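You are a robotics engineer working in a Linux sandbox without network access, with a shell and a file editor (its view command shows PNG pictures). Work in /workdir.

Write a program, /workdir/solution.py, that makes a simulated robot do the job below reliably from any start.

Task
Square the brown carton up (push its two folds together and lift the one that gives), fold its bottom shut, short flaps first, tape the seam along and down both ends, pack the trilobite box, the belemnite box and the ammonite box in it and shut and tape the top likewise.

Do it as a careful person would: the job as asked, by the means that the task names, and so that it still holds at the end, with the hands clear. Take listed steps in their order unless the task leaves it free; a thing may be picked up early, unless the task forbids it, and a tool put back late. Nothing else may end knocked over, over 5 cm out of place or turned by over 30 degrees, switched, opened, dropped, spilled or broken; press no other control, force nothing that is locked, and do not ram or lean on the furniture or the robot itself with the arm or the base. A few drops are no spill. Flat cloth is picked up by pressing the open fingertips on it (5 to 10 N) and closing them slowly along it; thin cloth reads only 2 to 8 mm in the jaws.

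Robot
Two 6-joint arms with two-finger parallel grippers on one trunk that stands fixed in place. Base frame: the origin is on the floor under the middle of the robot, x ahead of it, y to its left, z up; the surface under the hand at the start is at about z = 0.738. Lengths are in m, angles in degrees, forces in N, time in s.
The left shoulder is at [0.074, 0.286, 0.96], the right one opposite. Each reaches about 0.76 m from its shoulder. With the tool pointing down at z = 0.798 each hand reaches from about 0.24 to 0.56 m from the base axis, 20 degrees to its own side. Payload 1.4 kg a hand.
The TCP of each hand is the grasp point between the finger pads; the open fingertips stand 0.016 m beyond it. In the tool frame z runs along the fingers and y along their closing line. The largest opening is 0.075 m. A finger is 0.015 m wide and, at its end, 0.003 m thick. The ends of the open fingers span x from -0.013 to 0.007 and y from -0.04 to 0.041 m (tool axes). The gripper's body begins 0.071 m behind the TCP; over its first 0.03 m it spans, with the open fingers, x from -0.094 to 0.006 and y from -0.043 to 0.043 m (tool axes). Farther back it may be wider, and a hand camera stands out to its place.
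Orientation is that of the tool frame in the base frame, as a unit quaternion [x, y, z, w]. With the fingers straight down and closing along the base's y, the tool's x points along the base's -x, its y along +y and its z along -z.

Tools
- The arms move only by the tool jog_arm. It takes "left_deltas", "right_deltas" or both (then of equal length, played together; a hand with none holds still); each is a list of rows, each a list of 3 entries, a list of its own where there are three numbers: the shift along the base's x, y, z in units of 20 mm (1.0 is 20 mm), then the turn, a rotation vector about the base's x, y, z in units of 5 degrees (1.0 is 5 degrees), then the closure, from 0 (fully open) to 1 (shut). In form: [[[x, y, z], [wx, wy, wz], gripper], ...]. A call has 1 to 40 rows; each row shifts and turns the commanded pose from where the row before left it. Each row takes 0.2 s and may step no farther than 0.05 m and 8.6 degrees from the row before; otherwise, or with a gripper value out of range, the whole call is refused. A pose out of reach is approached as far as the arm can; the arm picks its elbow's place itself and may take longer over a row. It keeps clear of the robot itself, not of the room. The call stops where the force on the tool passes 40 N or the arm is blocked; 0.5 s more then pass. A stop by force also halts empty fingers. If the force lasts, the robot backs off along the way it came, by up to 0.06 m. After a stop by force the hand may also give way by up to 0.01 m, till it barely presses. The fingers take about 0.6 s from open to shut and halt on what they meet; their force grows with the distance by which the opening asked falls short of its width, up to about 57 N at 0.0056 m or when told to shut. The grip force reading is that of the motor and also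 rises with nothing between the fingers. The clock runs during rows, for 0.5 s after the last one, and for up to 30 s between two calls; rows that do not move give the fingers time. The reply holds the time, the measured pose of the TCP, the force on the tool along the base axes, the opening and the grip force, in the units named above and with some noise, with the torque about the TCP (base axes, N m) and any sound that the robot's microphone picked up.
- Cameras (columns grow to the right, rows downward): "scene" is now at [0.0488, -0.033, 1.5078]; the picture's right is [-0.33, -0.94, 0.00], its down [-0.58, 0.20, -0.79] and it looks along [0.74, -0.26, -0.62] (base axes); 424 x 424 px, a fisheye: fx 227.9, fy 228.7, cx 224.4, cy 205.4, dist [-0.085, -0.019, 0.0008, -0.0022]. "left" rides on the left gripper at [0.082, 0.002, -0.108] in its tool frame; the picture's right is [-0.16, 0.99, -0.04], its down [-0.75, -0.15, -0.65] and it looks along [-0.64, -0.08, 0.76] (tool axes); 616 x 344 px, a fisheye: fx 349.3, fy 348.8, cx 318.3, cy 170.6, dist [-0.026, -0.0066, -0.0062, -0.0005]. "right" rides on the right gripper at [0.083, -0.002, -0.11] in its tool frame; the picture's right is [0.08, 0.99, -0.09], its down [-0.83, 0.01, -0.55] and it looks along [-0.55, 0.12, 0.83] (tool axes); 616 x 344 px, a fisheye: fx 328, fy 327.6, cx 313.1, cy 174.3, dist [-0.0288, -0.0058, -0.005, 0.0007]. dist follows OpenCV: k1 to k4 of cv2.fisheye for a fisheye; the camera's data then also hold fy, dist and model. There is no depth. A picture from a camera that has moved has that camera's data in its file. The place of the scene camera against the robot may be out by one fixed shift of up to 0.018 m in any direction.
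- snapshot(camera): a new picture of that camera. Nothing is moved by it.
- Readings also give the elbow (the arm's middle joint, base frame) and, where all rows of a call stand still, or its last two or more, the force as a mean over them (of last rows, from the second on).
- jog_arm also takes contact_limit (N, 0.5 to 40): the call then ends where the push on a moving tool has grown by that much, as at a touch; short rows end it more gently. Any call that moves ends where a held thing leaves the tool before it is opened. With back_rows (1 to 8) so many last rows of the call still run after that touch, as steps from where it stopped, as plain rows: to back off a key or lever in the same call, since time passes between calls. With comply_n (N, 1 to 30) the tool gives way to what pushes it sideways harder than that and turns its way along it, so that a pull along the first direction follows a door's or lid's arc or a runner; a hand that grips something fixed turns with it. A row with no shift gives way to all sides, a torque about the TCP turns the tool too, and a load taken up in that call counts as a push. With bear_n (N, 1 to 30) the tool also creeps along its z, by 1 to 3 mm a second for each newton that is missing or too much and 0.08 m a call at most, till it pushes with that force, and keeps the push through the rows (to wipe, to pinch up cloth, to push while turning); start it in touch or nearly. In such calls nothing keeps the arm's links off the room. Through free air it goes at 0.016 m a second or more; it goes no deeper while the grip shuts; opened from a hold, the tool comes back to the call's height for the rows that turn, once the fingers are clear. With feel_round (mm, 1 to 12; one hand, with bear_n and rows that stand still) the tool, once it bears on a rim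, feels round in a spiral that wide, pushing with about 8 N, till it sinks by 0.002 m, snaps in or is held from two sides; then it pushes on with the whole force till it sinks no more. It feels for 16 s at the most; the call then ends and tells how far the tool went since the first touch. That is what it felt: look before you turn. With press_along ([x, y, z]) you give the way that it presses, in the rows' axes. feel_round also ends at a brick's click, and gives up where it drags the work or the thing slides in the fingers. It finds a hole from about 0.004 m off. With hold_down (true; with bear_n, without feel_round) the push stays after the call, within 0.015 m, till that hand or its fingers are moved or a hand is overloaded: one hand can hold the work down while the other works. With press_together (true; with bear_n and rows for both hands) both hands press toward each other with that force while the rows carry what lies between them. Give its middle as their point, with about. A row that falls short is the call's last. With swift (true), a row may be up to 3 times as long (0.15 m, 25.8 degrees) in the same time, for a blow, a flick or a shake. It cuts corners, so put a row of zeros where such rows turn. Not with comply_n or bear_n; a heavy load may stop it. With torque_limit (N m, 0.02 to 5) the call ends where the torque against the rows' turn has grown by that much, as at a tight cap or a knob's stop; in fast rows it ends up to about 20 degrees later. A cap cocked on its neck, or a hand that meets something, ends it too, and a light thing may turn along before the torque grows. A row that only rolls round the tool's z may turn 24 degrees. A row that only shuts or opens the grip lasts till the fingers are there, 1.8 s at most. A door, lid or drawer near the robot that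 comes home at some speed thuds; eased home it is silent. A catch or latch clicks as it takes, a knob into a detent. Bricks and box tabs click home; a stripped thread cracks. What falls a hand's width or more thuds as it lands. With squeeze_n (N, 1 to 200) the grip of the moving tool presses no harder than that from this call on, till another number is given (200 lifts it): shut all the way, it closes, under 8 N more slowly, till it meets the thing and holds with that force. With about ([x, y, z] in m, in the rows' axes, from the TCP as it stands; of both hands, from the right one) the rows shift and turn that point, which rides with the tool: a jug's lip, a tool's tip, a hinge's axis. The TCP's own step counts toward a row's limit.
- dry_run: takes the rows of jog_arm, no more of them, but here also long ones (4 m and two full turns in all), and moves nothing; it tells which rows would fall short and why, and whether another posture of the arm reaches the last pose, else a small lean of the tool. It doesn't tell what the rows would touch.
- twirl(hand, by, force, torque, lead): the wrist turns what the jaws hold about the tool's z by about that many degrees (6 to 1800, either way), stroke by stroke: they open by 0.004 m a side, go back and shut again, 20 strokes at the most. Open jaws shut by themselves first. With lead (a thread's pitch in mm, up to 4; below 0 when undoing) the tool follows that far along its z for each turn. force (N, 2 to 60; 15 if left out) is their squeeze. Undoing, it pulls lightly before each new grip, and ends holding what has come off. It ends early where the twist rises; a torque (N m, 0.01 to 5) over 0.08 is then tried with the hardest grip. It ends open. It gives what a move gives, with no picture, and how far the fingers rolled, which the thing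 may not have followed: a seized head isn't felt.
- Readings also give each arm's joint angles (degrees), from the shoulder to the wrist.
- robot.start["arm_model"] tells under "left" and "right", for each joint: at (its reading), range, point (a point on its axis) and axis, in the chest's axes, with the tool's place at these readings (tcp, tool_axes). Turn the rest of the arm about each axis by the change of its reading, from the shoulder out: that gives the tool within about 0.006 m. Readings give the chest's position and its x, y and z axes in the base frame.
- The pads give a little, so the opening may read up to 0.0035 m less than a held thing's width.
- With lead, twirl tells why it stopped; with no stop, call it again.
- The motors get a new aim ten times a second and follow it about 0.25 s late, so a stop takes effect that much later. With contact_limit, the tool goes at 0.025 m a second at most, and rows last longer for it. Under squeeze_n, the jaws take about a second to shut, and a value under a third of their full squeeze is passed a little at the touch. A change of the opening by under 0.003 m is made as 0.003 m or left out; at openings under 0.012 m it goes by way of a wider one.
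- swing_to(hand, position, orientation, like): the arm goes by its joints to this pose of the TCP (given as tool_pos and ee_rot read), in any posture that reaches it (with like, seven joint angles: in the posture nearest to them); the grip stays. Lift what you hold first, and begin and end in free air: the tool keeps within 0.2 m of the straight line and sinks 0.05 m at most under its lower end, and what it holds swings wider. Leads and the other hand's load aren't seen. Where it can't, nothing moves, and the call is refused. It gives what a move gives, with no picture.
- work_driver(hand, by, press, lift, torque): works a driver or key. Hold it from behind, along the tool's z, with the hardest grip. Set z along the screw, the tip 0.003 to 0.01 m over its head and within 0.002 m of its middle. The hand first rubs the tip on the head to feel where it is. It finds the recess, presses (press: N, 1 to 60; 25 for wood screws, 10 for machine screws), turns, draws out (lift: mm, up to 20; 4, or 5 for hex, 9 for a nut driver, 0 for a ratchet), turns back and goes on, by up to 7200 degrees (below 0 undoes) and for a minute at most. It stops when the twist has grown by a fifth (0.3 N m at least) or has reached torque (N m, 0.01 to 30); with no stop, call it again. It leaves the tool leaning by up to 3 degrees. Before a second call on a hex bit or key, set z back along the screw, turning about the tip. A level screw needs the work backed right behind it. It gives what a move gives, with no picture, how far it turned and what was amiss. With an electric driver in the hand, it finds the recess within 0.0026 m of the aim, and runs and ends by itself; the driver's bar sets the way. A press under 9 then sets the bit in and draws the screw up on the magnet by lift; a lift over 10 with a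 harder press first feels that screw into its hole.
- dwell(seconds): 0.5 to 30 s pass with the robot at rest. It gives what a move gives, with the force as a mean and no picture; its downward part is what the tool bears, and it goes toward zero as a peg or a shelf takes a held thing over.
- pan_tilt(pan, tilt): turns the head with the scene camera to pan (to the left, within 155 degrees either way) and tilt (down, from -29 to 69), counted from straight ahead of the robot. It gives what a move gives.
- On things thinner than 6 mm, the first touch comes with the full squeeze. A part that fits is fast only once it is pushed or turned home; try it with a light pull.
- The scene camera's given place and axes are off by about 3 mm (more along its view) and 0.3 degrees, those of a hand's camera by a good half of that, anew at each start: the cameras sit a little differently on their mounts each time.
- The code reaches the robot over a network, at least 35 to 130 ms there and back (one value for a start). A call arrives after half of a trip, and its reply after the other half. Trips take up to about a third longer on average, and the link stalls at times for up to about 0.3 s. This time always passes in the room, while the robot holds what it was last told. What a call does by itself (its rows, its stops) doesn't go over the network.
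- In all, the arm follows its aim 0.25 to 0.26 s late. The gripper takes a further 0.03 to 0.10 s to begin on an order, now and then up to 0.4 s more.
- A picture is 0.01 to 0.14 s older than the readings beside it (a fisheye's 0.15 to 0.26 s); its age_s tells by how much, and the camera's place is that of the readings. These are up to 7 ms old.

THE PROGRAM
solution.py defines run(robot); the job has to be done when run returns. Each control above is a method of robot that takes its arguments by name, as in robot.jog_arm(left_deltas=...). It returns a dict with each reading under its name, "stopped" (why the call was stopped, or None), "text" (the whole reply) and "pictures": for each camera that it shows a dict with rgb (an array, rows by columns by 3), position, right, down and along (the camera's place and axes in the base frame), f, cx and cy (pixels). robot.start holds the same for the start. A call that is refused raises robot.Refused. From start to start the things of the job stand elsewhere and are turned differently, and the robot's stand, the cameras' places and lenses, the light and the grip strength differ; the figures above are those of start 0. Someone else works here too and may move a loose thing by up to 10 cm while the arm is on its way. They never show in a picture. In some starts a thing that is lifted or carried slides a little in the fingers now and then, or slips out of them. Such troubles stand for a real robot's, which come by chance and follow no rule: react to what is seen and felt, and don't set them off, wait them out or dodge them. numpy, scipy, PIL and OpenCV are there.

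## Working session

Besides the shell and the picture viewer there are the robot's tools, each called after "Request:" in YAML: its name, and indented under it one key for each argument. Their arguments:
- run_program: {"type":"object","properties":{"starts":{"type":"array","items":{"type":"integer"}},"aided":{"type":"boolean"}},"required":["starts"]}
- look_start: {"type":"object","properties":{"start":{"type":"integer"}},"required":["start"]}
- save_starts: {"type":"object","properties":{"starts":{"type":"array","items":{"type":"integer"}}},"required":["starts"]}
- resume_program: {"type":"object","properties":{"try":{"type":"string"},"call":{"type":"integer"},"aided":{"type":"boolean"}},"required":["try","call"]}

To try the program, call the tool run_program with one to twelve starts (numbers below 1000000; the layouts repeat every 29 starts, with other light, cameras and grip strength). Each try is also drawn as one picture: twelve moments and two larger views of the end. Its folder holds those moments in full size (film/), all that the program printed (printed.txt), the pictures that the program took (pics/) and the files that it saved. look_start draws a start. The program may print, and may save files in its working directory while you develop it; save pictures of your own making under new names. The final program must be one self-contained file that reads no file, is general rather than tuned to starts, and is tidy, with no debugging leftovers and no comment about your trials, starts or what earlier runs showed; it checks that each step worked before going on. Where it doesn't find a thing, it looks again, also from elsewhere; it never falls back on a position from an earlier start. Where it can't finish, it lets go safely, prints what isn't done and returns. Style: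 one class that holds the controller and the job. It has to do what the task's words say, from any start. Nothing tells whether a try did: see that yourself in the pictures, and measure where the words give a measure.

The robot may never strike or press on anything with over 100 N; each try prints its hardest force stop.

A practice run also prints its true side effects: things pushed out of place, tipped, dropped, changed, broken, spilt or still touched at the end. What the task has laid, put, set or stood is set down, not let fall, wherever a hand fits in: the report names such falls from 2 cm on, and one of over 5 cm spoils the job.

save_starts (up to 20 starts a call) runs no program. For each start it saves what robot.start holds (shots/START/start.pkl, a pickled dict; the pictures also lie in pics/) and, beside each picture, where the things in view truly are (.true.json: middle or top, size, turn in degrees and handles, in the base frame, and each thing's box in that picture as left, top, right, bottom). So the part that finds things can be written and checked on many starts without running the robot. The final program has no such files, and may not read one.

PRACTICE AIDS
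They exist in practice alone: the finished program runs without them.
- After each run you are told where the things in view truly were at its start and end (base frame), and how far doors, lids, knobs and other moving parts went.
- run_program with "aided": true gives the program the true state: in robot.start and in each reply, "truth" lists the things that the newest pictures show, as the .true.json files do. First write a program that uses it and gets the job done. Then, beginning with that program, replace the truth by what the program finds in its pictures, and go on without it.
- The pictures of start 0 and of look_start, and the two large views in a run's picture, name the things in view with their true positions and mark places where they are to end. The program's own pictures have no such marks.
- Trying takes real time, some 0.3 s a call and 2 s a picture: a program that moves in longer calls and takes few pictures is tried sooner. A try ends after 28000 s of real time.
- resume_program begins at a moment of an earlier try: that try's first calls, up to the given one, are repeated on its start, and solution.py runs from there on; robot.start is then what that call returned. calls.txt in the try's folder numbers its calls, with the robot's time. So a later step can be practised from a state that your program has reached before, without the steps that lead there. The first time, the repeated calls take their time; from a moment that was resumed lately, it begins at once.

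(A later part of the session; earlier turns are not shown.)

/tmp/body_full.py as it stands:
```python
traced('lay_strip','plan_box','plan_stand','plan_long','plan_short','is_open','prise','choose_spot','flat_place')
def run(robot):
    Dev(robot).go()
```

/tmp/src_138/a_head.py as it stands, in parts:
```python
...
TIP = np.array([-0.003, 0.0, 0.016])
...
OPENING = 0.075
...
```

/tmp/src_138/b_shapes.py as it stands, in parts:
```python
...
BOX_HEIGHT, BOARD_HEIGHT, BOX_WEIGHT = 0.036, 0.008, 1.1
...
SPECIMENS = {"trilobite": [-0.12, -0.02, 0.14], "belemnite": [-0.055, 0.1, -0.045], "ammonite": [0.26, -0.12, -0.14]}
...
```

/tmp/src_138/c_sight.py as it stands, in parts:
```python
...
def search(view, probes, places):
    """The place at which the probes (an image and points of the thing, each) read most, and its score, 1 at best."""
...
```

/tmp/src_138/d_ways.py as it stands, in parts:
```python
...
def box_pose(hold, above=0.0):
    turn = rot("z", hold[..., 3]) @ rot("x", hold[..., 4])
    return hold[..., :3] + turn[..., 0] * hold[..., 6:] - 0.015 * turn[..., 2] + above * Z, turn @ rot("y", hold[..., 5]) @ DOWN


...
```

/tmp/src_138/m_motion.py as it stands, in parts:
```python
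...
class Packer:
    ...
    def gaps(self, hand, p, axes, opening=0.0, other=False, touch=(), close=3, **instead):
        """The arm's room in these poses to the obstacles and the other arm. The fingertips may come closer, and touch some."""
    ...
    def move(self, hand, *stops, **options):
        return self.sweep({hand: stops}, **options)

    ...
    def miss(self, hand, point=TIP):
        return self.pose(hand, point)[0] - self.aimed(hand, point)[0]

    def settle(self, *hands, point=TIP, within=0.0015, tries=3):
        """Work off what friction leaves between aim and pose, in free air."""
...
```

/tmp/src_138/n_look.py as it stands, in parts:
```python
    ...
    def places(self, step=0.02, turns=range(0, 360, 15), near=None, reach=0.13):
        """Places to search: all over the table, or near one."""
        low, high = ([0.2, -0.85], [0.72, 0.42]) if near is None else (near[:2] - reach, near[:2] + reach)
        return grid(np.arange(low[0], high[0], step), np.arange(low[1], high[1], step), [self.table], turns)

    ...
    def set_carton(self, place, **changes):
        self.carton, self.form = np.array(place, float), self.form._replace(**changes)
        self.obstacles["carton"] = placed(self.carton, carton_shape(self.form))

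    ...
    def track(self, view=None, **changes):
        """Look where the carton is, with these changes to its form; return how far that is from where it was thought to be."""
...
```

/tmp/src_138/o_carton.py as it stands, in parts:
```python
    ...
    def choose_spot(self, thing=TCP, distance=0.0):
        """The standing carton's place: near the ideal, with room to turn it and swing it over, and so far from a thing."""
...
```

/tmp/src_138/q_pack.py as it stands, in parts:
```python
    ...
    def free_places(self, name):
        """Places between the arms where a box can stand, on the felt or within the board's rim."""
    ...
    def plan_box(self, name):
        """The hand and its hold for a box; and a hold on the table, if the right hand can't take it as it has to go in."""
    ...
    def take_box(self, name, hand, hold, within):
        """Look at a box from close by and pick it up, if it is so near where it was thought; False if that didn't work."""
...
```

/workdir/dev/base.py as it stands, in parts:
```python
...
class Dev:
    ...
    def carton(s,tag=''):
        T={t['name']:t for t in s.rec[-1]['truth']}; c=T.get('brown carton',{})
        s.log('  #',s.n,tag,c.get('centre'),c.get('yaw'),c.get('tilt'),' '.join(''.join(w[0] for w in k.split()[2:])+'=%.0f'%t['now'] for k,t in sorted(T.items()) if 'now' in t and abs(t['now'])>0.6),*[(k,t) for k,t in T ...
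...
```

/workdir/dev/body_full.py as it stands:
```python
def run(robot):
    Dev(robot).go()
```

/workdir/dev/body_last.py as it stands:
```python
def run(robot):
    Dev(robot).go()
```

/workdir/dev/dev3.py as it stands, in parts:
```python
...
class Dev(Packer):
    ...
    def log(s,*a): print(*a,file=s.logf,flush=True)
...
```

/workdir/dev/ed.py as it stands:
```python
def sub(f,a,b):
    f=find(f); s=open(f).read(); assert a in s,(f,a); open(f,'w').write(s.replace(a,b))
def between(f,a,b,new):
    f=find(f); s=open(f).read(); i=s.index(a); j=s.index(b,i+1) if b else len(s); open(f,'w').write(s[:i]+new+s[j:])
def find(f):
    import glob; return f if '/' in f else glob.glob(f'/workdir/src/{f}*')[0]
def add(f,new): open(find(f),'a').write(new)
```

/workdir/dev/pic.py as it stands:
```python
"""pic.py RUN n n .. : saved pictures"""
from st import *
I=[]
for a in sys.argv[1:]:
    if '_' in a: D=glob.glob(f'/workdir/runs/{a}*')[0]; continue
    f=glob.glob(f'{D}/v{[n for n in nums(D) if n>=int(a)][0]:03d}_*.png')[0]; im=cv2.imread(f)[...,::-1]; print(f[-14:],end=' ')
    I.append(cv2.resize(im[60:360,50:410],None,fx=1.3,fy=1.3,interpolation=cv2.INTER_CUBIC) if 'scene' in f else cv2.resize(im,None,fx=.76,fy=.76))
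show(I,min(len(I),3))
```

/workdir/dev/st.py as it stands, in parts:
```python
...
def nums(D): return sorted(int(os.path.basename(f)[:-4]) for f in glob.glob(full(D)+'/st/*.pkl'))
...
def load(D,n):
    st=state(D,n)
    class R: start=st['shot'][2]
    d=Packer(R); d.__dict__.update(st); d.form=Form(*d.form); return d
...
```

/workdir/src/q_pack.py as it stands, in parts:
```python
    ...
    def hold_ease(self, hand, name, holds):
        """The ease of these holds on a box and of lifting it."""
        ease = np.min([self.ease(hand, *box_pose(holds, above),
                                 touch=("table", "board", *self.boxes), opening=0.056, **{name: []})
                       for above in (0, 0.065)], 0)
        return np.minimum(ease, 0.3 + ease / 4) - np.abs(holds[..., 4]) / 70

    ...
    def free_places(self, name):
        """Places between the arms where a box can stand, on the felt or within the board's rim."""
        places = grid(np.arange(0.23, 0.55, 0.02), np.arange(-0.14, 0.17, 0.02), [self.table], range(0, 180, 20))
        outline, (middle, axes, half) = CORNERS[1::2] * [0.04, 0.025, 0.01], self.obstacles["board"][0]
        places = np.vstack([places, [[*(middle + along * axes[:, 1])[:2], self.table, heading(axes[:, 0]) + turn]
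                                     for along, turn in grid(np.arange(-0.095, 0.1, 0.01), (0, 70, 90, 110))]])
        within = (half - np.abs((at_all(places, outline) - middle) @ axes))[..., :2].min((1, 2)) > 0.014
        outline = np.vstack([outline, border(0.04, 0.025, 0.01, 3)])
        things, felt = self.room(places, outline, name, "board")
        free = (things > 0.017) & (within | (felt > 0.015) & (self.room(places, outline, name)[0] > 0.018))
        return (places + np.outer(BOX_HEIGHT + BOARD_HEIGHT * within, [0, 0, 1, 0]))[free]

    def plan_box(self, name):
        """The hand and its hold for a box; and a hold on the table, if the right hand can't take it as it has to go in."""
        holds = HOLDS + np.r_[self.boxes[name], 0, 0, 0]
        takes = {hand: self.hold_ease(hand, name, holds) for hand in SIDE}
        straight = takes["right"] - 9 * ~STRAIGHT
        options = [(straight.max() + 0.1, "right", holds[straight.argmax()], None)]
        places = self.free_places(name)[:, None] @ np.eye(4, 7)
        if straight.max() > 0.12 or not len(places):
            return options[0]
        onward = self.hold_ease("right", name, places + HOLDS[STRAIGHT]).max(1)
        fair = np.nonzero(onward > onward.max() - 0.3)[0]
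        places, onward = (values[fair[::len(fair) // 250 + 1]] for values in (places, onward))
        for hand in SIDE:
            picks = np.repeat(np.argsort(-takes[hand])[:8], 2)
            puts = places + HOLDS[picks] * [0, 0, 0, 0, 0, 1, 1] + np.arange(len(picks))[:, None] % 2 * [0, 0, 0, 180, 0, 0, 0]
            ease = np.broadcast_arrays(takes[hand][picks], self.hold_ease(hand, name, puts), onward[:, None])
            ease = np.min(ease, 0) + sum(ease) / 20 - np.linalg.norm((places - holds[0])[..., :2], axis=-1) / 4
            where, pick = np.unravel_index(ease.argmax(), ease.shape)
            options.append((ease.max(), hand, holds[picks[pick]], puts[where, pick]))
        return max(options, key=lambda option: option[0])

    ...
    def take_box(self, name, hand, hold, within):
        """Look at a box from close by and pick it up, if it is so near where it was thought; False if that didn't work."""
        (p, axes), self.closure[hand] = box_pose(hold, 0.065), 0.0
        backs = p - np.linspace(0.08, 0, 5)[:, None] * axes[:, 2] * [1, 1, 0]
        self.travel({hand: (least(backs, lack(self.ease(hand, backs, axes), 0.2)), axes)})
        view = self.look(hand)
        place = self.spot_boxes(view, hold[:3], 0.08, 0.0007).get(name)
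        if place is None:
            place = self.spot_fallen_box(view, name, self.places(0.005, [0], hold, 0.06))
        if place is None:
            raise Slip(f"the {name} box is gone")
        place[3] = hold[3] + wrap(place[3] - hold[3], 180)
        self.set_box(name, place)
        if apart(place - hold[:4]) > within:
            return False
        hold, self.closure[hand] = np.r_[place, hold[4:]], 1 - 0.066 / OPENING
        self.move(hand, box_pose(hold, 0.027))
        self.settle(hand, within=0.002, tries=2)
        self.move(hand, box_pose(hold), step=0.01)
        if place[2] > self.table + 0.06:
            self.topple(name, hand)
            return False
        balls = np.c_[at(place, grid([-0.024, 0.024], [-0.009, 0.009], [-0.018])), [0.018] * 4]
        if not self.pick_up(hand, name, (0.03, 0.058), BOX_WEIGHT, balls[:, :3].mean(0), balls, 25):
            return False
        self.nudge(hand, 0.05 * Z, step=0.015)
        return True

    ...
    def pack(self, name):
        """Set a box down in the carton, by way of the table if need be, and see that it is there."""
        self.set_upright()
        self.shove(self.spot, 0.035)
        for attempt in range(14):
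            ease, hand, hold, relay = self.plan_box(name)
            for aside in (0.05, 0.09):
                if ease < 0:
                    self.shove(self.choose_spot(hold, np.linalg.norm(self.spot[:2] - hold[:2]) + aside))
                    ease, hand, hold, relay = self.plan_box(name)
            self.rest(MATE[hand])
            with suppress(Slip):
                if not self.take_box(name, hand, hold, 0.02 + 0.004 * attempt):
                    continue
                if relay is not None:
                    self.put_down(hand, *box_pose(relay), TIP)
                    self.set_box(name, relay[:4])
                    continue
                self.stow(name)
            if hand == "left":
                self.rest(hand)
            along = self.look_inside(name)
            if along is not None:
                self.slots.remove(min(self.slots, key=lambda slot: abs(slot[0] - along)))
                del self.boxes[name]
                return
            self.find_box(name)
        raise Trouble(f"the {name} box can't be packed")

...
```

```bash
cd /workdir; cat dev/st.py; cat dev/py; cat dev/mk2.sh; cat dev/sum; cat dev/lr; ls -d */ | head; ls runs 2>/dev/null | tail -15; ls tries 2>/dev/null | tail -15
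```

```text
import sys,glob,pickle,os; sys.path[:0]=['/workdir','/workdir/dev']
from solution import *
import solution as S
def tile(ims,cols):
    h=max(i.shape[0] for i in ims); w=max(i.shape[1] for i in ims)
    W=np.zeros((-(-len(ims)//cols)*h,cols*w,3),np.uint8)
    for k,i in enumerate(ims): W[k//cols*h:k//cols*h+i.shape[0],k%cols*w:k%cols*w+i.shape[1]]=np.clip(i,0,255)
    return W
def show(ims,cols): cv2.imwrite('/tmp/a.png',tile(ims,cols)[...,::-1])
def full(D): return D if '/' in D else sorted(glob.glob(f'/workdir/runs/{D}*' if len(D)==3 else f'/workdir/runs/*{D}'))[-1]
def nums(D): return sorted(int(os.path.basename(f)[:-4]) for f in glob.glob(full(D)+'/st/*.pkl'))
def state(D,n): return pickle.load(open(f'{full(D)}/st/{n}.pkl','rb'))
def load(D,n):
    st=state(D,n)
    class R: start=st['shot'][2]
    d=Packer(R); d.__dict__.update(st); d.form=Form(*d.form); return d
def view(d,st): d.reading=st['shot'][2]; return d.prepare(*st['shot'][:2])
#!/bin/bash
cd /workdir; PYTHONPATH=$PYTHONPATH:/workdir/dev OMP_NUM_THREADS=1 OPENBLAS_NUM_THREADS=1 python3 "$@"
#!/bin/bash
cd /workdir; cat > /tmp/body_new.py; mv /tmp/body_new.py dev/body_last.py; cat src/*.py dev/dev3.py dev/body_last.py > solution.py; python3 -c "import solution"
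#!/usr/bin/env python3
"""sum [n | run numbers] : a few lines for each of the last n runs"""
import sys,glob,re,collections,numpy as np
R=sorted(glob.glob('/workdir/runs/*_start*')); a=sys.argv[1:] or ['1']
R=R[-int(a[0]):] if len(a[0])<3 else [r for r in R if r.split('/')[-1][:3] in a]
for D in R:
    try: L=open(D+'/log.txt').read().splitlines()
    except OSError: print(D[14:],open(D+'/printed.txt').read()[-300:]); continue
    step='';out=[];E=[];marks=[];n=0;near={};c=collections.Counter();t=0
    for l in L:
        m=re.match(r'(\d+) t(\d+) (\S+)',l)
        if m: n,t,w=int(m[1]),m[2],m[3]
        if l.startswith('=='): step=l.split()[1]; marks.append(l.split()[-1])
        m=re.search(r'seen.*moved (\d+).*q(\S+) ?(err\[(-?\d+),(-?\d+)\](\S+))?',l)
        if m:
            if m[3] and (m[6]!='nan' or int(step)>2): E.append((int(m[4]),int(m[5])))
            if float(m[2])<.6 or int(m[1])>25 and step not in '78' or step!='7' and m[3] and (m[6]!='nan' or int(step)>2) and np.hypot(*E[-1])>13: out.append(f'{n}:seen mv{m[1]} q{m[2]} {m[3] or ""}')
        if 'STOP' in l: out.append(f'{n}:{w} '+l[l.index('STOP'):][:70])
        if 'out of reach' in l and w!='jaws<let_go': out.append(f'{n}:{w} reach')
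        if 'thud' in l: out.append(f'{n}:thud')
        if l.startswith('TROUBLE'): out.append(l[-260:])
        if l.startswith('!') and l.split()[2:3]==['False']: c[step+l.split()[1]+'F']+=1
        if l.startswith('  note hold'): c['holds']+=1
        if l.startswith('! lay_strip'): c['strips']+=1
        if l.startswith('! plan_box'): c['picks']+=1
        if l.startswith('! plan_stand'): c['stands']+=1
        if l.startswith('! plan_short'): c['shorts']+=1
        if l.startswith('! plan_long'): c['longs']+=1
        if 'travel<flank' in l: c['flanks']+=1
        if l.startswith('  note [') and 'is_taped' in w and step!='8':
            v=eval(l[7:]); out+=['tape%d/%.2f'%(len(v),sorted(v+[9,9,9])[2])]*(len(v)<26 or sorted(v)[2]<.25)
        for k,v in re.findall(r"'(\w:[^']*)': (-\d+)",l):
            if int(v)<-8 and 'pick_up' not in w and not('put_down' in w and 'board' in k): near[w.split('<')[-1][:7]+k[:5]]=v
    norm=dict(**{'8is_openF':1,'8shows_bottomF':1},strips=4,holds=4,stands=2,shorts=4,longs=4)
    print(D[14:],f'L{int(D.split("start")[1])%29} t{t}','['+' '.join(marks[2:])+']','err',np.median(E,0) if E else '',*[f'{k}={v}' for k,v in c.items() if norm.get(k)!=v],*[k+v for k,v in near.items()])
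    if out: print('    '+'; '.join(out if len(out)<14 else out[:11]+['...']+out[-2:]))
#!/bin/bash
# lr RUN from to : log lines of these calls
awk -v a=$2 -v b=$3 '/^[0-9]+ t/{n=$1} n>=a&&n<=b' $(ls -d /workdir/runs/*$1* | tail -n 1)/log.txt | sed -E "s/ w0//g; s/sweep<//; s/<(fold_flaps|lay_strip|shove|pack|square_up)//; s/ (ftf|btf|ltf|rtf)=-?[0-4]\b//g; s/ +/ /g; ${Q:-s/ q\[[^]]*\]//g}" | grep -vE "^ # [0-9]* (scene|left|right) *$|${4:-settle}" | cut -c1-${W:-180}
dev/
pics/
runs/
shots/
src/
start0/
135_start500063
136_start500063
137_start500063
138_start500072
138_start500073
138_start500074
138_start500075
138_start500076
138_start500077
138_start500078
138_start500079
138_start500080
138_start500081
138_start500082
138_start500083
```

```bash
cd /workdir; dev/lr 138_start500079 270 345 | grep -E "^(==|!)|take_box|put_down" | head -40; dev/py -c "
from st import *
print(nums('138_start500079'))"
```

```text
! is_open True 
== 9 packing the trilobite box call 272
! is_open True 
! plan_box (-11.3 left [532,189,774,-56,0,-29,0] [525,171,774,-17,0,-29,0]) 
! choose_spot [480,-230,730,10] 
! plan_box (0.0894 left [532,189,774,-56,0,-17,0] [410,-80,766,20,0,-17,0]) 
282 t553 travel<take_box l [520,208,823] e[2,-1,-1] w75 
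285 t555 take_box l [523,189,781] e[-2,-2,-5] w66 
288 t558 take_box l [523,193,758] e[-1,2,-1] w66 
292 t562 take_box l [524,191,804] e[0,0,-5] w51 
293 t568 travel<put_down l [409,-84,793] e[-1,-4,2] w51 
294 t569 put_down l [410,-85,754] e[0,-5,3] w51 
295 t570 let_go<put_down l [409,-84,750] e[-1,-4,-1] w51 
297 t572 put_down l [414,-86,839] e[4,-6,-2] w67 
! plan_box (0.221 right [410,-80,766,20,0,-5,0] None) 
299 t580 travel<take_box r [381,-92,816] e[-7,-4,0] w75 NEAR {'r:carton': -23}
302 t583 take_box r [396,-89,814] e[2,-4,36] w66 
305 t585 take_box r [409,-83,810] e[15,1,59] w66 
307 t587 pick_up<take_box r [394,-82,826] e[0,2,-5] w66 
! plan_box (0.324 right [408,-79,766,21,0,-5,0] None) 
309 t590 travel<take_box r [385,-83,817] e[-2,4,1] w75 NEAR {'r:carton': -12}
312 t592 take_box r [405,-77,812] e[12,5,34] w66 
315 t595 take_box r [404,-80,809] e[12,2,58] w66 
317 t597 pick_up<take_box r [396,-76,827] e[3,6,-4] w66 
! plan_box (0.469 right [408,-77,766,19,0,-5,0] None) 
319 t599 travel<take_box r [385,-80,817] e[-2,4,1] w75 NEAR {'r:carton': -8}
322 t601 take_box r [404,-76,813] e[11,4,35] w66 
325 t604 take_box r [405,-77,809] e[12,3,58] w66 
327 t606 pick_up<take_box r [392,-77,826] e[0,3,-5] w66 
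! plan_box (0.527 right [408,-75,766,17,0,-5,0] None) 
329 t608 travel<take_box r [382,-79,813] e[-4,3,-3] w75 NEAR {'r:carton': -4}
332 t610 take_box r [382,-79,812] e[-9,-2,34] w66 
335 t613 take_box r [383,-83,808] e[-9,-5,57] w66 
337 t615 pick_up<take_box r [394,-75,826] e[2,3,-5] w66 
! plan_box (0.569 right [407,-73,766,17,0,-5,0] None) 
339 t617 travel<take_box r [383,-78,817] e[-1,2,1] w75 
342 t619 take_box r [402,-73,813] e[10,4,35] w66 
345 t622 take_box r [401,-75,809] e[10,2,58] w66 
[3, 6, 9, 12, 15, 19, 22, 25, 28, 30, 33, 47, 48, 51, 54, 56, 77, 78, 81, 89, 90, 93, 96, 98, 100, 103, 106, 109, 112, 114, 116, 128, 130, 139, 144, 147, 155, 160, 162, 165, 172, 180, 183, 186, 189, 191, 194, 196, 199, 201, 204, 207, 212, 221, 225, 227, 230, 236, 244, 247, 250, 253, 255, 257, 260, 263, 271, 272, 274, 277, 280, 284, 301, 311, 321, 331, 341, 351, 361, 371, 381, 391, 401, 411, 421, 436, 438, 441, 444, 448, 457, 466, 469, 470, 472, 476, 491, 501, 512, 515, 516, 518, 522, 538, 546, 554, 557, 558, 562, 565, 568, 570, 573, 576, 579, 582, 585, 587, 589, 591, 594, 597, 600, 603, 605, 607, 610, 613, 616, 618, 620, 627, 629, 637, 644, 658, 662, 665, 667, 669, 672, 675, 678, 681, 683, 685, 692, 694, 701, 708, 722, 726, 729, 731, 733, 736, 739, 742, 745, 747, 749, 756, 758, 765, 772]
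```

```bash
cd /workdir; cat > /tmp/e1.py <<'EOF'
from ed import *
sub('q','''                                 touch=("table", "board", *self.boxes), opening=0.056, **{name: []})
                       for above in (0, 0.065)], 0)''','''                                 touch=("table", "board", *self.boxes), opening=opening, **{name: []})
                       for above, opening in ((0, 0.056), (0.03, 0.066), (0.065, OPENING))], 0)''')
sub('q','''        self.move(hand, box_pose(hold, 0.027))
        self.settle(hand, within=0.002, tries=2)
''','''        self.move(hand, box_pose(hold, 0.027))
        if self.miss(hand)[2] > 0.018:
            self.move(hand, box_pose(hold, 0.08))
            return False
        self.settle(hand, within=0.002, tries=2)
''')
sub('q','''                if not self.take_box(name, hand, hold, 0.02 + 0.004 * attempt):
                    continue
''','''                if not self.take_box(name, hand, hold, 0.02 + 0.004 * attempt):
                    self.track()
                    continue
''')
EOF
dev/py /tmp/e1.py; dev/mk2.sh < dev/body_full.py
cat > /tmp/c1.py <<'EOF'
from st import *
import re,sys,time
from multiprocessing import Pool
def old(self, hand, name, holds):
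    ease = np.min([self.ease(hand, *box_pose(holds, above), touch=("table", "board", *self.boxes), opening=0.056, **{name: []}) for above in (0, 0.065)], 0)
    return np.minimum(ease, 0.3 + ease / 4) - np.abs(holds[..., 4]) / 70
def one(D):
    L=open(D+'/log.txt').read()
    out=[]
    for k,name in zip((9,10,11),SPECIMENS):
        m=re.search(r'== %d .* call (\d+)'%k,L)
        if not m: continue
        n=min(x for x in nums(D) if x>=int(m[1]))
        d=load(D,n)
        if name not in d.boxes: continue
        d.set_carton(np.r_[d.spot[:2],d.carton[2],d.spot[3]])
        t=time.time()
        new=d.plan_box(name); t=time.time()-t
        d.hold_ease=old.__get__(d)
        o=d.plan_box(name)
        f=lambda o:'%5.2f %s %s'%(o[0],o[1][0],'-' if o[3] is None else np.round(o[3][:2]*1000).astype(int))
        out.append(f(o)+' > '+f(new))
    return D[-6:]+' L%d '%(int(D.split('start')[1])%29)+' | '.join(out)
R=sorted(glob.glob('/workdir/runs/13[38]_start*'))
with Pool(8) as p:
    for s in p.map(one,R): print(s)
EOF
dev/py /tmp/c1.py
```

```text
500060 L13  0.57 l [350 100] >  0.57 l [350 100] |  0.60 l [430  20] >  0.60 l [430  20] |  0.58 l [370  80] >  0.58 l [370  80]
500061 L14  0.56 l [450   0] >  0.56 l [450   0] |  0.58 l [450   0] >  0.58 l [450   0] |  0.62 l [377  84] >  0.62 l [377  84]
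500062 L15  0.65 r - >  0.65 r - |  0.34 r [422 -21] >  0.34 r [422 -21] |  0.44 l [480 -37] >  0.44 l [480 -37]
500063 L16  0.65 r - >  0.65 r - |  0.62 l [370  80] >  0.62 l [370  80] |  0.65 r - >  0.65 r -
500064 L17  0.65 r - >  0.65 r - |  0.59 l [290  40] >  0.59 l [290  40] |  0.65 r - >  0.65 r -
500065 L18  0.59 l [370  80] >  0.59 l [370  80] |  0.60 l [370  80] >  0.60 l [370  80] |  0.58 l [410  40] >  0.58 l [410  40]
500066 L19  0.65 r - >  0.65 r - |  0.63 l [257   8] >  0.63 l [257   8] |  0.62 l [370  80] >  0.62 l [370  80]
500067 L20  0.59 l [450   0] >  0.59 l [450   0] |  0.57 l [450   0] >  0.57 l [450   0] |  0.61 l [330 100] >  0.61 l [330 100]
500068 L21  0.47 r [450 -20] >  0.46 r [430   0] |  0.60 l [430  20] >  0.60 l [430  20] |  0.43 r [450 -20] >  0.43 r [430  20]
500069 L22  0.59 l [470 -40] >  0.59 l [470 -40] |  0.60 r [470 -60] >  0.60 r [470 -40] |  0.59 l [450   0] >  0.59 l [450   0]
500070 L23  0.57 l [310 140] >  0.57 l [310 140] |  0.58 l [310 140] >  0.58 l [310 140] |  0.61 l [390  20] >  0.61 l [390  20]
500071 L24  0.60 r - >  0.60 r - |  0.62 l [330 100] >  0.62 l [330 100] |  0.60 l [330 100] >  0.60 l [330 100]
500072 L25  0.65 r - >  0.65 r - |  0.65 r - >  0.65 r - |  0.61 l [370 100] >  0.61 l [370 100]
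500073 L26  0.43 l [350 -60] >  0.11 l [350 -60] |  0.65 r - >  0.65 r - |  0.61 l [390  60] >  0.61 l [390  60]
500074 L27  0.60 l [350  80] >  0.60 l [350  80] |  0.59 l [350  80] >  0.59 l [350  80] |  0.61 l [350  80] >  0.61 l [350  80]
500075 L28  0.60 l [350 100] >  0.60 l [350 100] |  0.60 l [390  80] >  0.60 l [410  60] |  0.60 l [290 140] >  0.60 l [290 140]
500076 L0  0.59 l [430  40] >  0.59 l [430  40] |  0.27 l [ 502 -103] >  0.27 l [506 -94] |  0.62 l [510 -80] >  0.62 l [510 -80]
500077 L1  0.60 l [350  80] >  0.61 l [370  80] |  0.60 l [430  40] >  0.60 l [430  40] |  0.60 l [330  80] >  0.60 l [330  80]
500078 L2  0.60 l [430  40] >  0.60 l [430  40] |  0.60 l [430  40] >  0.60 l [430  40] |  0.61 l [350  60] >  0.61 l [350  60]
500079 L3 -11.28 l [525 171] > -11.28 l [525 171] | -6.38 r - > -6.38 r - | -6.56 l [479  17] > -6.56 l [479  17]
500080 L4  0.59 l [410  40] >  0.59 l [410  40] |  0.58 l [410  40] >  0.58 l [410  40] |  0.58 l [410  40] >  0.58 l [410  40]
500081 L5  0.55 l [ 250 -100] >  0.53 l [ 250 -100] |  0.53 r - >  0.53 r - |  0.65 r - >  0.65 r -
500082 L6  0.65 r - >  0.65 r - |  0.65 r - >  0.65 r - |  0.65 r - >  0.65 r -
500083 L7  0.65 r - >  0.65 r - |  0.59 r - >  0.59 r - |  0.61 l [379  63] >  0.61 l [379  63]
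```

```bash
cd /workdir; cat > /tmp/c2.py <<'EOF'
from st import *
for n in (272,280):
    d=load('138_start500079',n)
    print(n,'spot',d.spot,'carton',d.carton.round(3),'gun',d.gun.round(3))
    print({k:v.round(3) for k,v in d.boxes.items()})
    for name in SPECIMENS:
        o=d.plan_box(name); print(name,len(d.free_places(name)),o)
for k,v in d.obstacles.items():
    print(k,[(b[0].round(3),b[2].round(3)) for b in v][:6])
EOF
dev/py /tmp/c2.py; dev/py dev/pic.py 138_start500079 272 280; ls -d runs/* | awk -F start '{ if ($2%29==3) print $0}' | tail -5
```

```text
272 spot [ 0.48       -0.21        0.72995694 10.        ] carton [ 0.482 -0.206  0.73  10.875] gun [ 0.447 -0.643  0.73  20.   ]
{'trilobite': array([  0.532,   0.189,   0.774, -55.92 ]), 'ammonite': array([  0.493,   0.099,   0.774, -20.037]), 'belemnite': array([  0.479,   0.028,   0.774, -12.417])}
trilobite 8 (np.float64(-11.282631912167485), 'left', array([ 5.31570463e-01,  1.89364015e-01,  7.73956945e-01, -5.59198264e+01,
        0.00000000e+00, -2.90000000e+01, -1.60000000e-02]), array([ 5.24879669e-01,  1.70631259e-01,  7.73956945e-01, -1.68148001e+01,
        0.00000000e+00, -2.90000000e+01, -1.60000000e-02]))
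belemnite 2 (np.float64(-6.376216881053709), 'right', array([ 4.78899184e-01,  2.82453380e-02,  7.73956945e-01,  1.67583487e+02,
        0.00000000e+00, -5.00000000e+00, -1.60000000e-02]), None)
ammonite 3 (np.float64(-8.13693117092995), 'right', array([ 4.92759940e-01,  9.86216867e-02,  7.73956945e-01,  1.59963069e+02,
        0.00000000e+00, -5.00000000e+00, -1.60000000e-02]), None)
280 spot [ 0.48       -0.21        0.72995694 10.        ] carton [ 0.48 -0.23  0.73 10.  ] gun [ 0.447 -0.643  0.73  20.   ]
{'trilobite': array([  0.532,   0.189,   0.774, -55.92 ]), 'ammonite': array([  0.493,   0.099,   0.774, -20.037]), 'belemnite': array([  0.479,   0.028,   0.774, -12.417])}
trilobite 14 (np.float64(-0.2853757237128396), 'left', array([ 5.31570463e-01,  1.89364015e-01,  7.73956945e-01, -5.59198264e+01,
        0.00000000e+00, -4.10000000e+01, -1.60000000e-02]), array([ 4.10000000e-01, -6.00000000e-02,  7.65956945e-01,  3.40000000e+02,
        0.00000000e+00, -4.10000000e+01, -1.60000000e-02]))
belemnite 8 (np.float64(-0.2440099676054274), 'left', array([ 4.78899184e-01,  2.82453380e-02,  7.73956945e-01, -1.24165126e+01,
        0.00000000e+00, -4.10000000e+01, -1.60000000e-02]), array([ 4.10000000e-01, -6.00000000e-02,  7.65956945e-01,  3.40000000e+02,
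        0.00000000e+00, -4.10000000e+01, -1.60000000e-02]))
ammonite 9 (np.float64(-0.2607491336456834), 'left', array([ 4.92759940e-01,  9.86216867e-02,  7.73956945e-01, -2.00369313e+01,
        0.00000000e+00, -4.10000000e+01, -1.60000000e-02]), array([ 4.10000000e-01, -6.00000000e-02,  7.65956945e-01,  3.40000000e+02,
        0.00000000e+00, -4.10000000e+01, -1.60000000e-02]))
stand [(array([0.   , 0.   , 0.828]), array([0.175, 0.46 , 0.028])), (array([0. , 0. , 1.2]), array([0.105, 0.1  , 0.36 ])), (array([0.06, 0.3 , 0.96]), array([0.052, 0.052, 0.09 ])), (array([ 0.06, -0.3 ,  0.96]), array([0.052, 0.052, 0.09 ]))]
carton [(array([ 0.462, -0.13 ,  0.856]), array([0.066, 0.035, 0.002])), (array([ 0.498, -0.33 ,  0.856]), array([0.066, 0.035, 0.002])), (array([ 0.409, -0.242,  0.859]), array([0.096, 0.035, 0.002])), (array([ 0.551, -0.218,  0.859]), array([0.096, 0.035, 0.002])), (array([ 0.462, -0.13 ,  0.775]), array([0.07 , 0.046, 0.002])), (array([ 0.498, -0.33 ,  0.775]), array([0.07 , 0.046, 0.002]))]
trilobite [(array([0.532, 0.189, 0.756]), array([0.04 , 0.025, 0.018]))]
ammonite [(array([0.493, 0.099, 0.756]), array([0.04 , 0.025, 0.018]))]
belemnite [(array([0.479, 0.028, 0.756]), array([0.04 , 0.025, 0.018]))]
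table [(array([ 0.65, -0.2 ,  0.68]), array([0.5 , 1.  , 0.05]))]
board [(array([0.506, 0.108, 0.737]), array([0.062, 0.14 , 0.007]))]
leaflet [(array([ 0.829, -0.272,  0.825]), array([0.065, 0.21 , 0.15 ]))]
clutter [(array([ 0.605, -0.828,  0.75 ]), array([0.11 , 0.069, 0.02 ]))]
gun [(array([ 0.367, -0.691,  0.759]), array([0.062, 0.011, 0.016])), (array([ 0.558, -0.642,  0.759]), array([0.047, 0.016, 0.025])), (array([ 0.476, -0.624,  0.759]), array([0.052, 0.022, 0.025])), (array([ 0.476, -0.624,  0.759]), array([0.052, 0.022, 0.025])), (array([ 0.476, -0.624,  0.759]), array([0.052, 0.022, 0.025])), (array([ 0.476, -0.624,  0.759]), array([0.052, 0.022, 0.025]))]
v272_scene.png v280_scene.png runs/094_start2033
runs/107_start2903
runs/121_start500021
runs/130_start500050
runs/138_start500079
```

View /tmp/a.png

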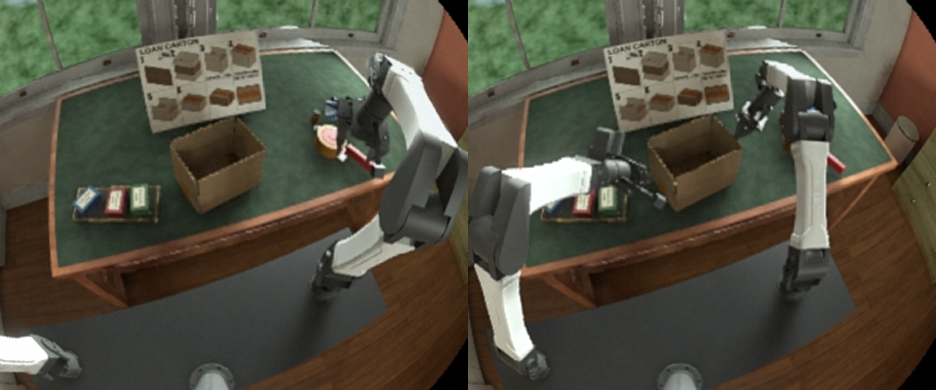

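```bash
cd /workdir; grep -n "def choose_spot" -A22 src/o_carton.py; for r in 094_start2033 107_start2903 121_start500021; do echo $r; grep -E "^! (plan_box|choose_spot)" runs/$r/log.txt; done; cat > /tmp/c2.py <<'EOF'
from st import *
d=load('138_start500079',272)
for name in SPECIMENS:
    hold=d.plan_box(name)[2]
    for aside in (0.05,0.09,0.13):
        s=d.choose_spot(hold, np.linalg.norm(d.spot[:2] - hold[:2]) + aside)
        d.set_carton(s)
        o=d.plan_box(name); print(name,aside,s.round(3),round(o[0],2),o[1],None if o[3] is None else o[3].round(3))
    d.set_carton(d.spot)
EOF
dev/py /tmp/c2.py
```

```text
176:    def choose_spot(self, thing=TCP, distance=0.0):
177-        """The standing carton's place: near the ideal, with room to turn it and swing it over, and so far from a thing."""
178-        places = self.places(0.01, [IDEAL[3]])
179-        outline = np.vstack([ring(0.01 * Z, 0.125, 24), ring(0.01 * Z, 0.05), ring(0.12 * Z, 0.17, 16)]) * [0.8, 1, 1]
180-        things, felt = self.room(places, outline, "carton", "gun")
181-        stretch, away = (np.linalg.norm(places[:, :2] - point[:2], axis=1) for point in (shoulder("left"), thing))
182-        return least(places, (places - IDEAL)[:, :2] ** 2 @ [32, 12] + 3 * lack(things, 0.05) + 8 * lack(things, 0.025)
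183-                     + 6 * lack(felt, 0.01) + 9 * lack(0.675, stretch) + 5 * lack(away, distance))
184-
185-    def flat_place(self, *skip):
186-        """The place near its spot where the flat carton has room, and the left hand gets at its left fold."""
187-        places = self.places(0.01, range(-25, 11, 5), self.spot, 0.2)
188-        things, felt = self.room(places, np.vstack([self.outline(), grid([-0.03, 0.03], [-0.22, 0.2], [0.008])]), "carton", *skip)
189-        cost = (np.linalg.norm(places[:, :2] - at(self.spot, 0.01, -0.04, 0)[:2], axis=1) + np.abs(places[:, 3] + 15) / 400
190-                + 5 * lack(things, 0.025) + 4 * lack(felt, -0.03))
191-        places, cost = places[np.argsort(cost)[:900]], np.sort(cost)[:900]
192-        tips = at_all(places, np.array([[0, 0.14, 0.014], [0, 0.18, 0.006]]))
193-        ease = np.max([self.ease("left", tips, squeeze_axes(-1, places[:, 3:], pitch, lean), carton=[]).min(1)
194-                       for pitch in (-12, 0, 12) for lean in (28, 37)], 0)
195-        return least(places, cost + lack(ease, 0.3))
196-
197-    def square_up(self):
198-        """Push the flat carton's folds together, lift the right one and bend it past square, so that it stays square."""
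094_start2033
! choose_spot [480,-220,731,10] 
! plan_box (-0.267 left [524,188,775,-55,0,-41,0] [410,-60,767,340,0,-41,0]) 
! plan_box (0.564 left [524,188,775,-55,0,-29,0] [410,-60,767,340,0,-29,0]) 
! plan_box (0.564 left [524,188,775,-55,0,-29,0] [410,-60,767,340,0,-29,0]) 
! plan_box (0.65 right [410,-60,767,340,0,-5,0] None) 
! plan_box (-0.398 left [473,27,775,-11,0,-41,0] [410,-60,767,340,0,-41,0]) 
! plan_box (0.606 left [473,27,775,-11,0,-29,0] [410,-60,767,340,0,-29,0]) 
! plan_box (0.606 left [473,27,775,-11,0,-29,0] [410,-60,767,340,0,-29,0]) 
! plan_box (0.65 right [410,-60,767,340,0,-5,0] None) 
! plan_box (-0.45 left [486,98,775,-19,0,-41,0] [410,-60,767,340,0,-41,0]) 
! plan_box (0.589 left [486,98,775,-19,0,-29,0] [410,-60,767,340,0,-29,0]) 
! plan_box (0.589 left [486,98,775,-19,0,-29,0] [410,-60,767,340,0,-29,0]) 
! plan_box (0.65 right [410,-60,767,340,0,-5,0] None) 
107_start2903
! choose_spot [480,-210,731,10] 
! plan_box (-11.2 right [526,190,775,-55,0,-5,0] None) 
! choose_spot [470,-240,731,10] 
! plan_box (0.427 left [526,190,775,-55,0,-17,0] [410,-80,767,20,0,-17,0]) 
! plan_box (0.53 right [410,-80,767,20,0,-5,0] None) 
! plan_box (0.51 right [475,29,775,-12,0,-29,0] [410,-80,767,20,0,-29,0]) 
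! plan_box (0.584 right [410,-80,767,20,0,-5,0] None) 
! plan_box (0.471 left [488,100,775,-19,0,-17,0] [410,-80,767,20,0,-17,0]) 
! plan_box (0.594 right [410,-80,767,20,0,-5,0] None) 
121_start500021
trilobite 0.05 [ 0.48 -0.23  0.73 10.  ] -0.29 left [ 4.10e-01 -6.00e-02  7.66e-01  3.40e+02  0.00e+00 -4.10e+01 -1.60e-02]
trilobite 0.09 [ 0.48 -0.23  0.73 10.  ] -0.29 left [ 4.10e-01 -6.00e-02  7.66e-01  3.40e+02  0.00e+00 -4.10e+01 -1.60e-02]
trilobite 0.13 [ 0.48 -0.23  0.73 10.  ] -0.29 left [ 4.10e-01 -6.00e-02  7.66e-01  3.40e+02  0.00e+00 -4.10e+01 -1.60e-02]
belemnite 0.05 [ 0.48 -0.23  0.73 10.  ] -0.24 left [ 4.10e-01 -6.00e-02  7.66e-01  3.40e+02  0.00e+00 -4.10e+01 -1.60e-02]
belemnite 0.09 [ 0.48 -0.23  0.73 10.  ] -0.24 left [ 4.10e-01 -6.00e-02  7.66e-01  3.40e+02  0.00e+00 -4.10e+01 -1.60e-02]
belemnite 0.13 [ 0.48 -0.23  0.73 10.  ] -0.24 left [ 4.10e-01 -6.00e-02  7.66e-01  3.40e+02  0.00e+00 -4.10e+01 -1.60e-02]
ammonite 0.05 [ 0.48 -0.23  0.73 10.  ] -0.26 left [ 4.10e-01 -6.00e-02  7.66e-01  3.40e+02  0.00e+00 -4.10e+01 -1.60e-02]
ammonite 0.09 [ 0.48 -0.23  0.73 10.  ] -0.26 left [ 4.10e-01 -6.00e-02  7.66e-01  3.40e+02  0.00e+00 -4.10e+01 -1.60e-02]
ammonite 0.13 [ 0.48 -0.23  0.73 10.  ] -0.26 left [ 4.10e-01 -6.00e-02  7.66e-01  3.40e+02  0.00e+00 -4.10e+01 -1.60e-02]grep: runs/121_start500021/log.txt: No such file or directory
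```

```bash
cd /workdir; cp -r src /tmp/src_a; cat > /tmp/e2.py <<'EOF'
from ed import *
sub('q','np.arange(0.23, 0.55, 0.02), np.arange(-0.14, 0.17, 0.02), [self.table], range(0, 180, 20))','np.arange(0.23, 0.55, 0.01), np.arange(-0.14, 0.17, 0.01), [self.table], range(0, 180, 10))')
sub('q','''        return (places + np.outer(BOX_HEIGHT + BOARD_HEIGHT * within, [0, 0, 1, 0]))[free]
''','''        places[:, 2] += BOX_HEIGHT + BOARD_HEIGHT * within
        return np.random.default_rng(0).permutation(places[free])[:1200]
''')
EOF
dev/py /tmp/e2.py; dev/mk2.sh < dev/body_full.py; cat > /tmp/c2.py <<'EOF'
from st import *
import time
np.set_printoptions(suppress=True)
d=load('138_start500079',272)
for name in SPECIMENS:
    hold=d.plan_box(name)[2]
    for aside in (0,0.05,):
        s=d.choose_spot(hold, np.linalg.norm(d.spot[:2] - hold[:2]) + aside)
        d.set_carton(s)
        t=time.time(); o=d.plan_box(name); print(name,aside,s.round(3),round(o[0],2),o[1],None if o[3] is None else o[3].round(3),len(d.free_places(name)),round(time.time()-t,1))
        if o[3] is not None:
          for hand,h in ((o[1],o[3]),):
            for above,op in ((0,.056),(.03,.066),(.065,.075)):
                p,ax=box_pose(h,above); print('   ',hand,above,{k:round(float(v)*1000) for k,v in d.gaps(hand,p-ax@TIP,ax,op,touch=("table","board",*d.boxes),**{name:[]}).items() if v<.02})
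    d.set_carton(d.spot)
d=load('138_start500080',272); t=time.time(); print(d.plan_box('trilobite'),time.time()-t)
EOF
dev/py /tmp/c2.py
```

```text
trilobite 0 [ 0.48 -0.21  0.73 10.  ] -0.6 left [  0.4    -0.06    0.766 350.      0.    -41.     -0.016] 25 4.7
    left 0 {'carton': 10}
    left 0.03 {'carton': 5}
    left 0.065 {'carton': 19}
trilobite 0.05 [ 0.48 -0.23  0.73 10.  ] 0.41 left [  0.4    -0.07    0.766 250.      0.    -29.     -0.016] 68 4.5
    left 0 {}
    left 0.03 {'carton': 17}
    left 0.065 {}
belemnite 0 [ 0.48 -0.21  0.73 10.  ] -0.55 left [  0.4    -0.06    0.766 350.      0.    -53.     -0.016] 18 4.5
    left 0 {'table': 13}
    left 0.03 {}
    left 0.065 {}
belemnite 0.05 [ 0.48 -0.23  0.73 10.  ] 0.45 left [  0.4    -0.07    0.766 250.      0.    -29.     -0.016] 61 4.2
    left 0 {}
    left 0.03 {'carton': 17}
    left 0.065 {}
ammonite 0 [ 0.48 -0.21  0.73 10.  ] -0.57 right [  0.4    -0.06    0.766 350.      0.    -53.     -0.016] 20 3.9
    right 0 {'table': 13}
    right 0.03 {}
    right 0.065 {}
ammonite 0.05 [ 0.48 -0.23  0.73 10.  ] 0.44 left [  0.4    -0.07    0.766 250.      0.    -41.     -0.016] 63 3.9
    left 0 {}
    left 0.03 {}
    left 0.065 {}Traceback (most recent call last):
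  File "/tmp/c2.py", line 16, in <module>
    d=load('138_start500080',272); t=time.time(); print(d.plan_box('trilobite'),time.time()-t)
  File "/workdir/dev/st.py", line 14, in load
    st=state(D,n)
  File "/workdir/dev/st.py", line 12, in state
    def state(D,n): return pickle.load(open(f'{full(D)}/st/{n}.pkl','rb'))
                                       ~~~~^^^^^^^^^^^^^^^^^^^^^^^^^^^^^^
FileNotFoundError: [Errno 2] No such file or directory: '/workdir/runs/138_start500080/st/272.pkl'
```

```bash
cd /workdir; cat > /tmp/e3.py <<'EOF'
from ed import *
sub('q','''        fair = np.nonzero(onward > onward.max() - 0.3)[0]
        places, onward = (values[fair[::len(fair) // 250 + 1]] for values in (places, onward))
''','''        places, onward = (values[onward > onward.max() - 0.3][:250] for values in (places, onward))
''')
sub('q','"""Places between the arms where','"""A sample of the places between the arms where')
EOF
dev/py /tmp/e3.py; dev/mk2.sh < dev/body_full.py; dev/py /tmp/c1.py | sed -E 's/[-0-9. ]+[lr] (-|\[[^]]*\]) >//g'
```

```text
500060 L  0.57 l [360 100] |  0.60 l [380  80] |  0.58 l [370  90]
500061 L  0.56 l [440   0] |  0.58 l [370 -10] |  0.61 l [360 100]
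500062 L  0.65 r - |  0.34 r [420 -40] |  0.44 l [480 -50]
500063 L  0.65 r - |  0.62 l [390  70] |  0.65 r -
500064 L  0.65 r - |  0.59 l [290  40] |  0.65 r -
500065 L  0.59 l [380  80] |  0.60 l [380  80] |  0.58 l [410  50]
500066 L  0.65 r - |  0.63 l [257   8] |  0.62 l [380  70]
500067 L  0.59 l [440  10] |  0.57 l [440   0] |  0.61 l [330  80]
500068 L  0.47 r [450 -10] |  0.60 l [430  20] |  0.43 r [450 -10]
500069 L  0.59 l [470 -40] |  0.60 r [460 -50] |  0.59 l [450   0]
500070 L  0.57 l [320 140] |  0.59 l [330 130] |  0.61 l [390  30]
500071 L  0.60 r - |  0.62 l [340  90] |  0.60 l [340  90]
500072 L  0.65 r - |  0.65 r - |  0.61 l [350 110]
500073 L  0.54 l [340 -50] |  0.65 r - |  0.62 l [400  50]
500074 L  0.60 l [350  80] |  0.59 l [350  80] |  0.61 l [350  80]
500075 L  0.61 l [340 110] |  0.60 l [370  90] |  0.60 l [310 130]
500076 L  0.59 l [430  40] |  0.26 l [ 500 -100] |  0.60 l [430   0]
500077 L  0.61 l [380  80] |  0.60 l [440  30] |  0.60 l [350  80]
500078 L  0.60 l [450  20] |  0.60 l [420  40] |  0.61 l [340  70]
500079 L -0.60 l [400 -60] | -0.55 l [400 -60] | -0.57 r [400 -60]
500080 L  0.59 l [410  40] |  0.58 l [410  40] |  0.60 l [400  40]
500081 L  0.55 l [250 -90] |  0.53 r - |  0.65 r -
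500082 L  0.65 r - |  0.65 r - |  0.65 r -
500083 L  0.65 r - |  0.59 r - |  0.61 l [390  50]
```

```bash
cd /workdir; dev/lr 138_start500079 556 580 | head -60; grep -n "def flap_point" -A14 src/b_shapes.py; grep -n "^FLAP\|^LONG\|^CARD\|UPRIGHT" src/b_shapes.py | head; sed -n 1,60p src/o_carton.py
```

```text
559 t895 travel<rest l [323,346,988] e[-3,-1,-2] w66 
! plan_short z[0.24,-0.52,-0.82]x[0.07,-0.83,0.55] 
560 t898 travel<press_short r [490,-266,931] e[-1,4,-4] 
561 t900 travel<press_short r [510,-362,921] e[-3,0,-2] 
 seen [482,-236] 15 moved 1 q0.94 
563 t901 press_short r [508,-339,898] e[-1,1,-1] 
564 t904 press_short r [498,-297,883] e[7,-28,37] F[1,5,-14] 
 seen [477,-206] 15 moved 31 q0.95 
566 t906 press_short r [506,-291,880] e[14,-30,69] F[2,2,-20] 
567 t907 press_short r [505,-291,876] e[12,-30,66] F[2,2,-23] 
 seen [481,-180] 16 moved 26 q0.95 
569 t910 release_short<press_short r [503,-247,928] e[5,-6,2] 
 seen [481,-146] 16 moved 34 q0.92 
571 t914 travel<flank l [322,346,987] e[-4,-1,-3] 
572 t917 travel<flank l [441,-20,835] e[-4,1,-3] | r [515,-276,835] e[-2,-4,-3] 
 seen [483,-149] 15 moved 4 q0.87 
574 t920 hug l [454,-46,800] e[-1,3,0] F[1,-7,0] | r [508,-252,806] e[-2,-3,6] F[-1,6,-3] 
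575 t923 hug l [457,-81,829] e[0,0,-4] | r [504,-339,832] e[2,0,-1] 
 seen [484,-202] 8 moved 9 q0.86 
577 t927 travel<rest l [326,347,989] e[0,0,-1] 
! plan_short z[0.18,-0.53,-0.83]x[0.12,-0.82,0.56] 
578 t930 travel<press_short r [496,-285,908] e[-2,5,-5] 
 seen [477,-187] 8 moved 16 q0.94 
580 t931 travel<rest l [324,346,988] e[-2,0,-2] 
! plan_short z[0.18,-0.53,-0.83]x[0.12,-0.82,0.56] 
87:def flap_point(height, skew, face, angle, radius, out):
88-    """A point of an upper flap, bent in so far, of the standing carton with its rim at this height."""
89-    (foot, normal), c, s = wall(face, skew), np.cos(np.radians(angle)), np.sin(np.radians(angle))
90-    return foot + (height - CARD * abs(FACES[face][1])) * Z + radius * (c * Z - s * normal) + out * (c * normal + s * Z)
91-
92-
93-def standing_carton(height, flaps, skew):
94-    """Its four flaps, then its four walls, then its floor if it is upright."""
95-    tops, walls = [], []
96-    for face, angle in zip(FACES, flaps):
97-        across, half = np.cross(Z, wall(face, skew)[1]), (LONG if FACES[face][0] else SHORT) / 2
98-        tops.append(slab(*(flap_point(height, skew, face, angle, r, CARD / 2) for r in (0, FLAP)), across, half - 0.004))
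99-        hinge = flap_point(height, skew, face, 0, 0, CARD / 2)
100-        walls.append(slab(hinge * [1, 1, 0], hinge, across, half))
101-    return tops + walls + [(CARD * Z, np.eye(3), np.array([SHORT / 2, LONG / 2, CARD]))] * (height == UPRIGHT)
2:LONG, SHORT, WALL, FLAP, CARD = 0.2, 0.14, 0.091, 0.07, 0.0035
4:UPENDED, UPRIGHT = WALL + FLAP + 0.001, WALL + CARD
101:    return tops + walls + [(CARD * Z, np.eye(3), np.array([SHORT / 2, LONG / 2, CARD]))] * (height == UPRIGHT)

    # ------------------------------------------------------------------ the carton between two fingertips

    def grasp(self):
        return HUGS[self.form.rim if self.form.posture == "standing" else self.form.posture]

    def outline(self):
        x, y, _ = np.abs([centre + (CORNERS * half) @ axes.T for centre, axes, half in carton_shape(self.form)]).max((0, 1))
        return np.vstack([border(x, y, 0.008, 7), CORNERS[1::2] * [x, y, 0.008]])

    def contact(self, hand, place, half, gap=0.0):
        """Where a fingertip is at this gap from the card, of which a wide one leads upward, and the way it presses."""
        way = -Z if self.form.posture == "flat" and half < 0.15 else SIDE[hand] * frame(place)[1][:, 1]
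        return at(place, -SIDE[hand] * half * Y) - min(gap, 0.027) * way + lack(0.027, gap) * Z, way

    def hug(self, half, *stops, trims=None, step=0.02, turn=6.0):
        """Lead both fingertips through stops: the place between them, the hands' axes, their gap to the card, their force."""
        paths = {hand: [] for hand in SIDE}
        for place, axes, gap, force in stops:
            for hand, path in paths.items():
                p, way = self.contact(hand, place, half, gap)
                path.append((p + (trims[hand] * Z if trims else 0), axes[hand], force * way))
        return self.sweep(paths, step=step, turn=turn)

    def flank(self, half, place, axes, gap=0.04):
        """Bring the shut fingertips near the card and look; return by how much the carton's place differs."""
        before, self.closure = self.carton, {hand: 1.0 for hand in SIDE}
        contacts = {hand: self.contact(hand, place, half, gap) for hand in SIDE}
        self.travel({hand: (p + 0.025 * (1 + way[2]) * Z, axes[hand]) for hand, (p, way) in contacts.items()})
        self.track()
        return self.carton - before

    def feel_table(self):
        """Touch the felt with both fingertips, to learn their heights."""
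        stops = {}
        for hand in SIDE:
            p, axes = self.aimed(hand, TIP)
            low = np.r_[p[:2], self.table + np.abs(axes[2, :2]) @ [0.006, 0.003]]
            stops[hand] = [(low + 0.006 * Z, axes), (low - 0.002 * Z, axes, -3 * Z)]
        self.sweep(stops, step=0.006)
        for hand in SIDE:
            self.shift[hand] = self.shift[hand] - np.clip(self.miss(hand)[2] - 0.001, -0.008, 0.008) * Z
        self.sweep({hand: own[:1] for hand, own in stops.items()})

    def course(self, goal):
        """Places that lead the carton to a goal, round the other things."""
        way = goal - self.carton
        t = np.linspace(0, 1, int(max(abs(way[3]) / 10, np.linalg.norm(way[:2]) / 0.025)) + 2)[:, None]
        courses = [self.carton + way * np.minimum(t * [k, k, 1, j], 1)
                   - np.minimum(2 - np.abs(4 * t - 2), 1) * [back, aside, 0, 0]
                   for back, aside in ((0, 0), (0.025, 0), (0, 0.025), (0.025, 0.025), (0.045, 0))
                   for k, j in ((1, 1), (2.5, 1), (1, 2.5))]
        return least(courses,
                     [lack(self.room(own, self.outline(), "carton")[0], 0.02).sum() + i / 3000 for i, own in enumerate(courses)])

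    def plan_shove(self, goal):
        """The squeeze that takes the carton nearest to a goal: its ease, half its width, its places and the hands' axes."""
        places, shape, (*size, height, _) = self.course(goal), carton_shape(self.form), self.grasp()
        gains = np.linspace(0, 1 + abs(goal[3] - self.carton[3]) / 90, len(places))
        best = -np.inf, -1, None, None
```

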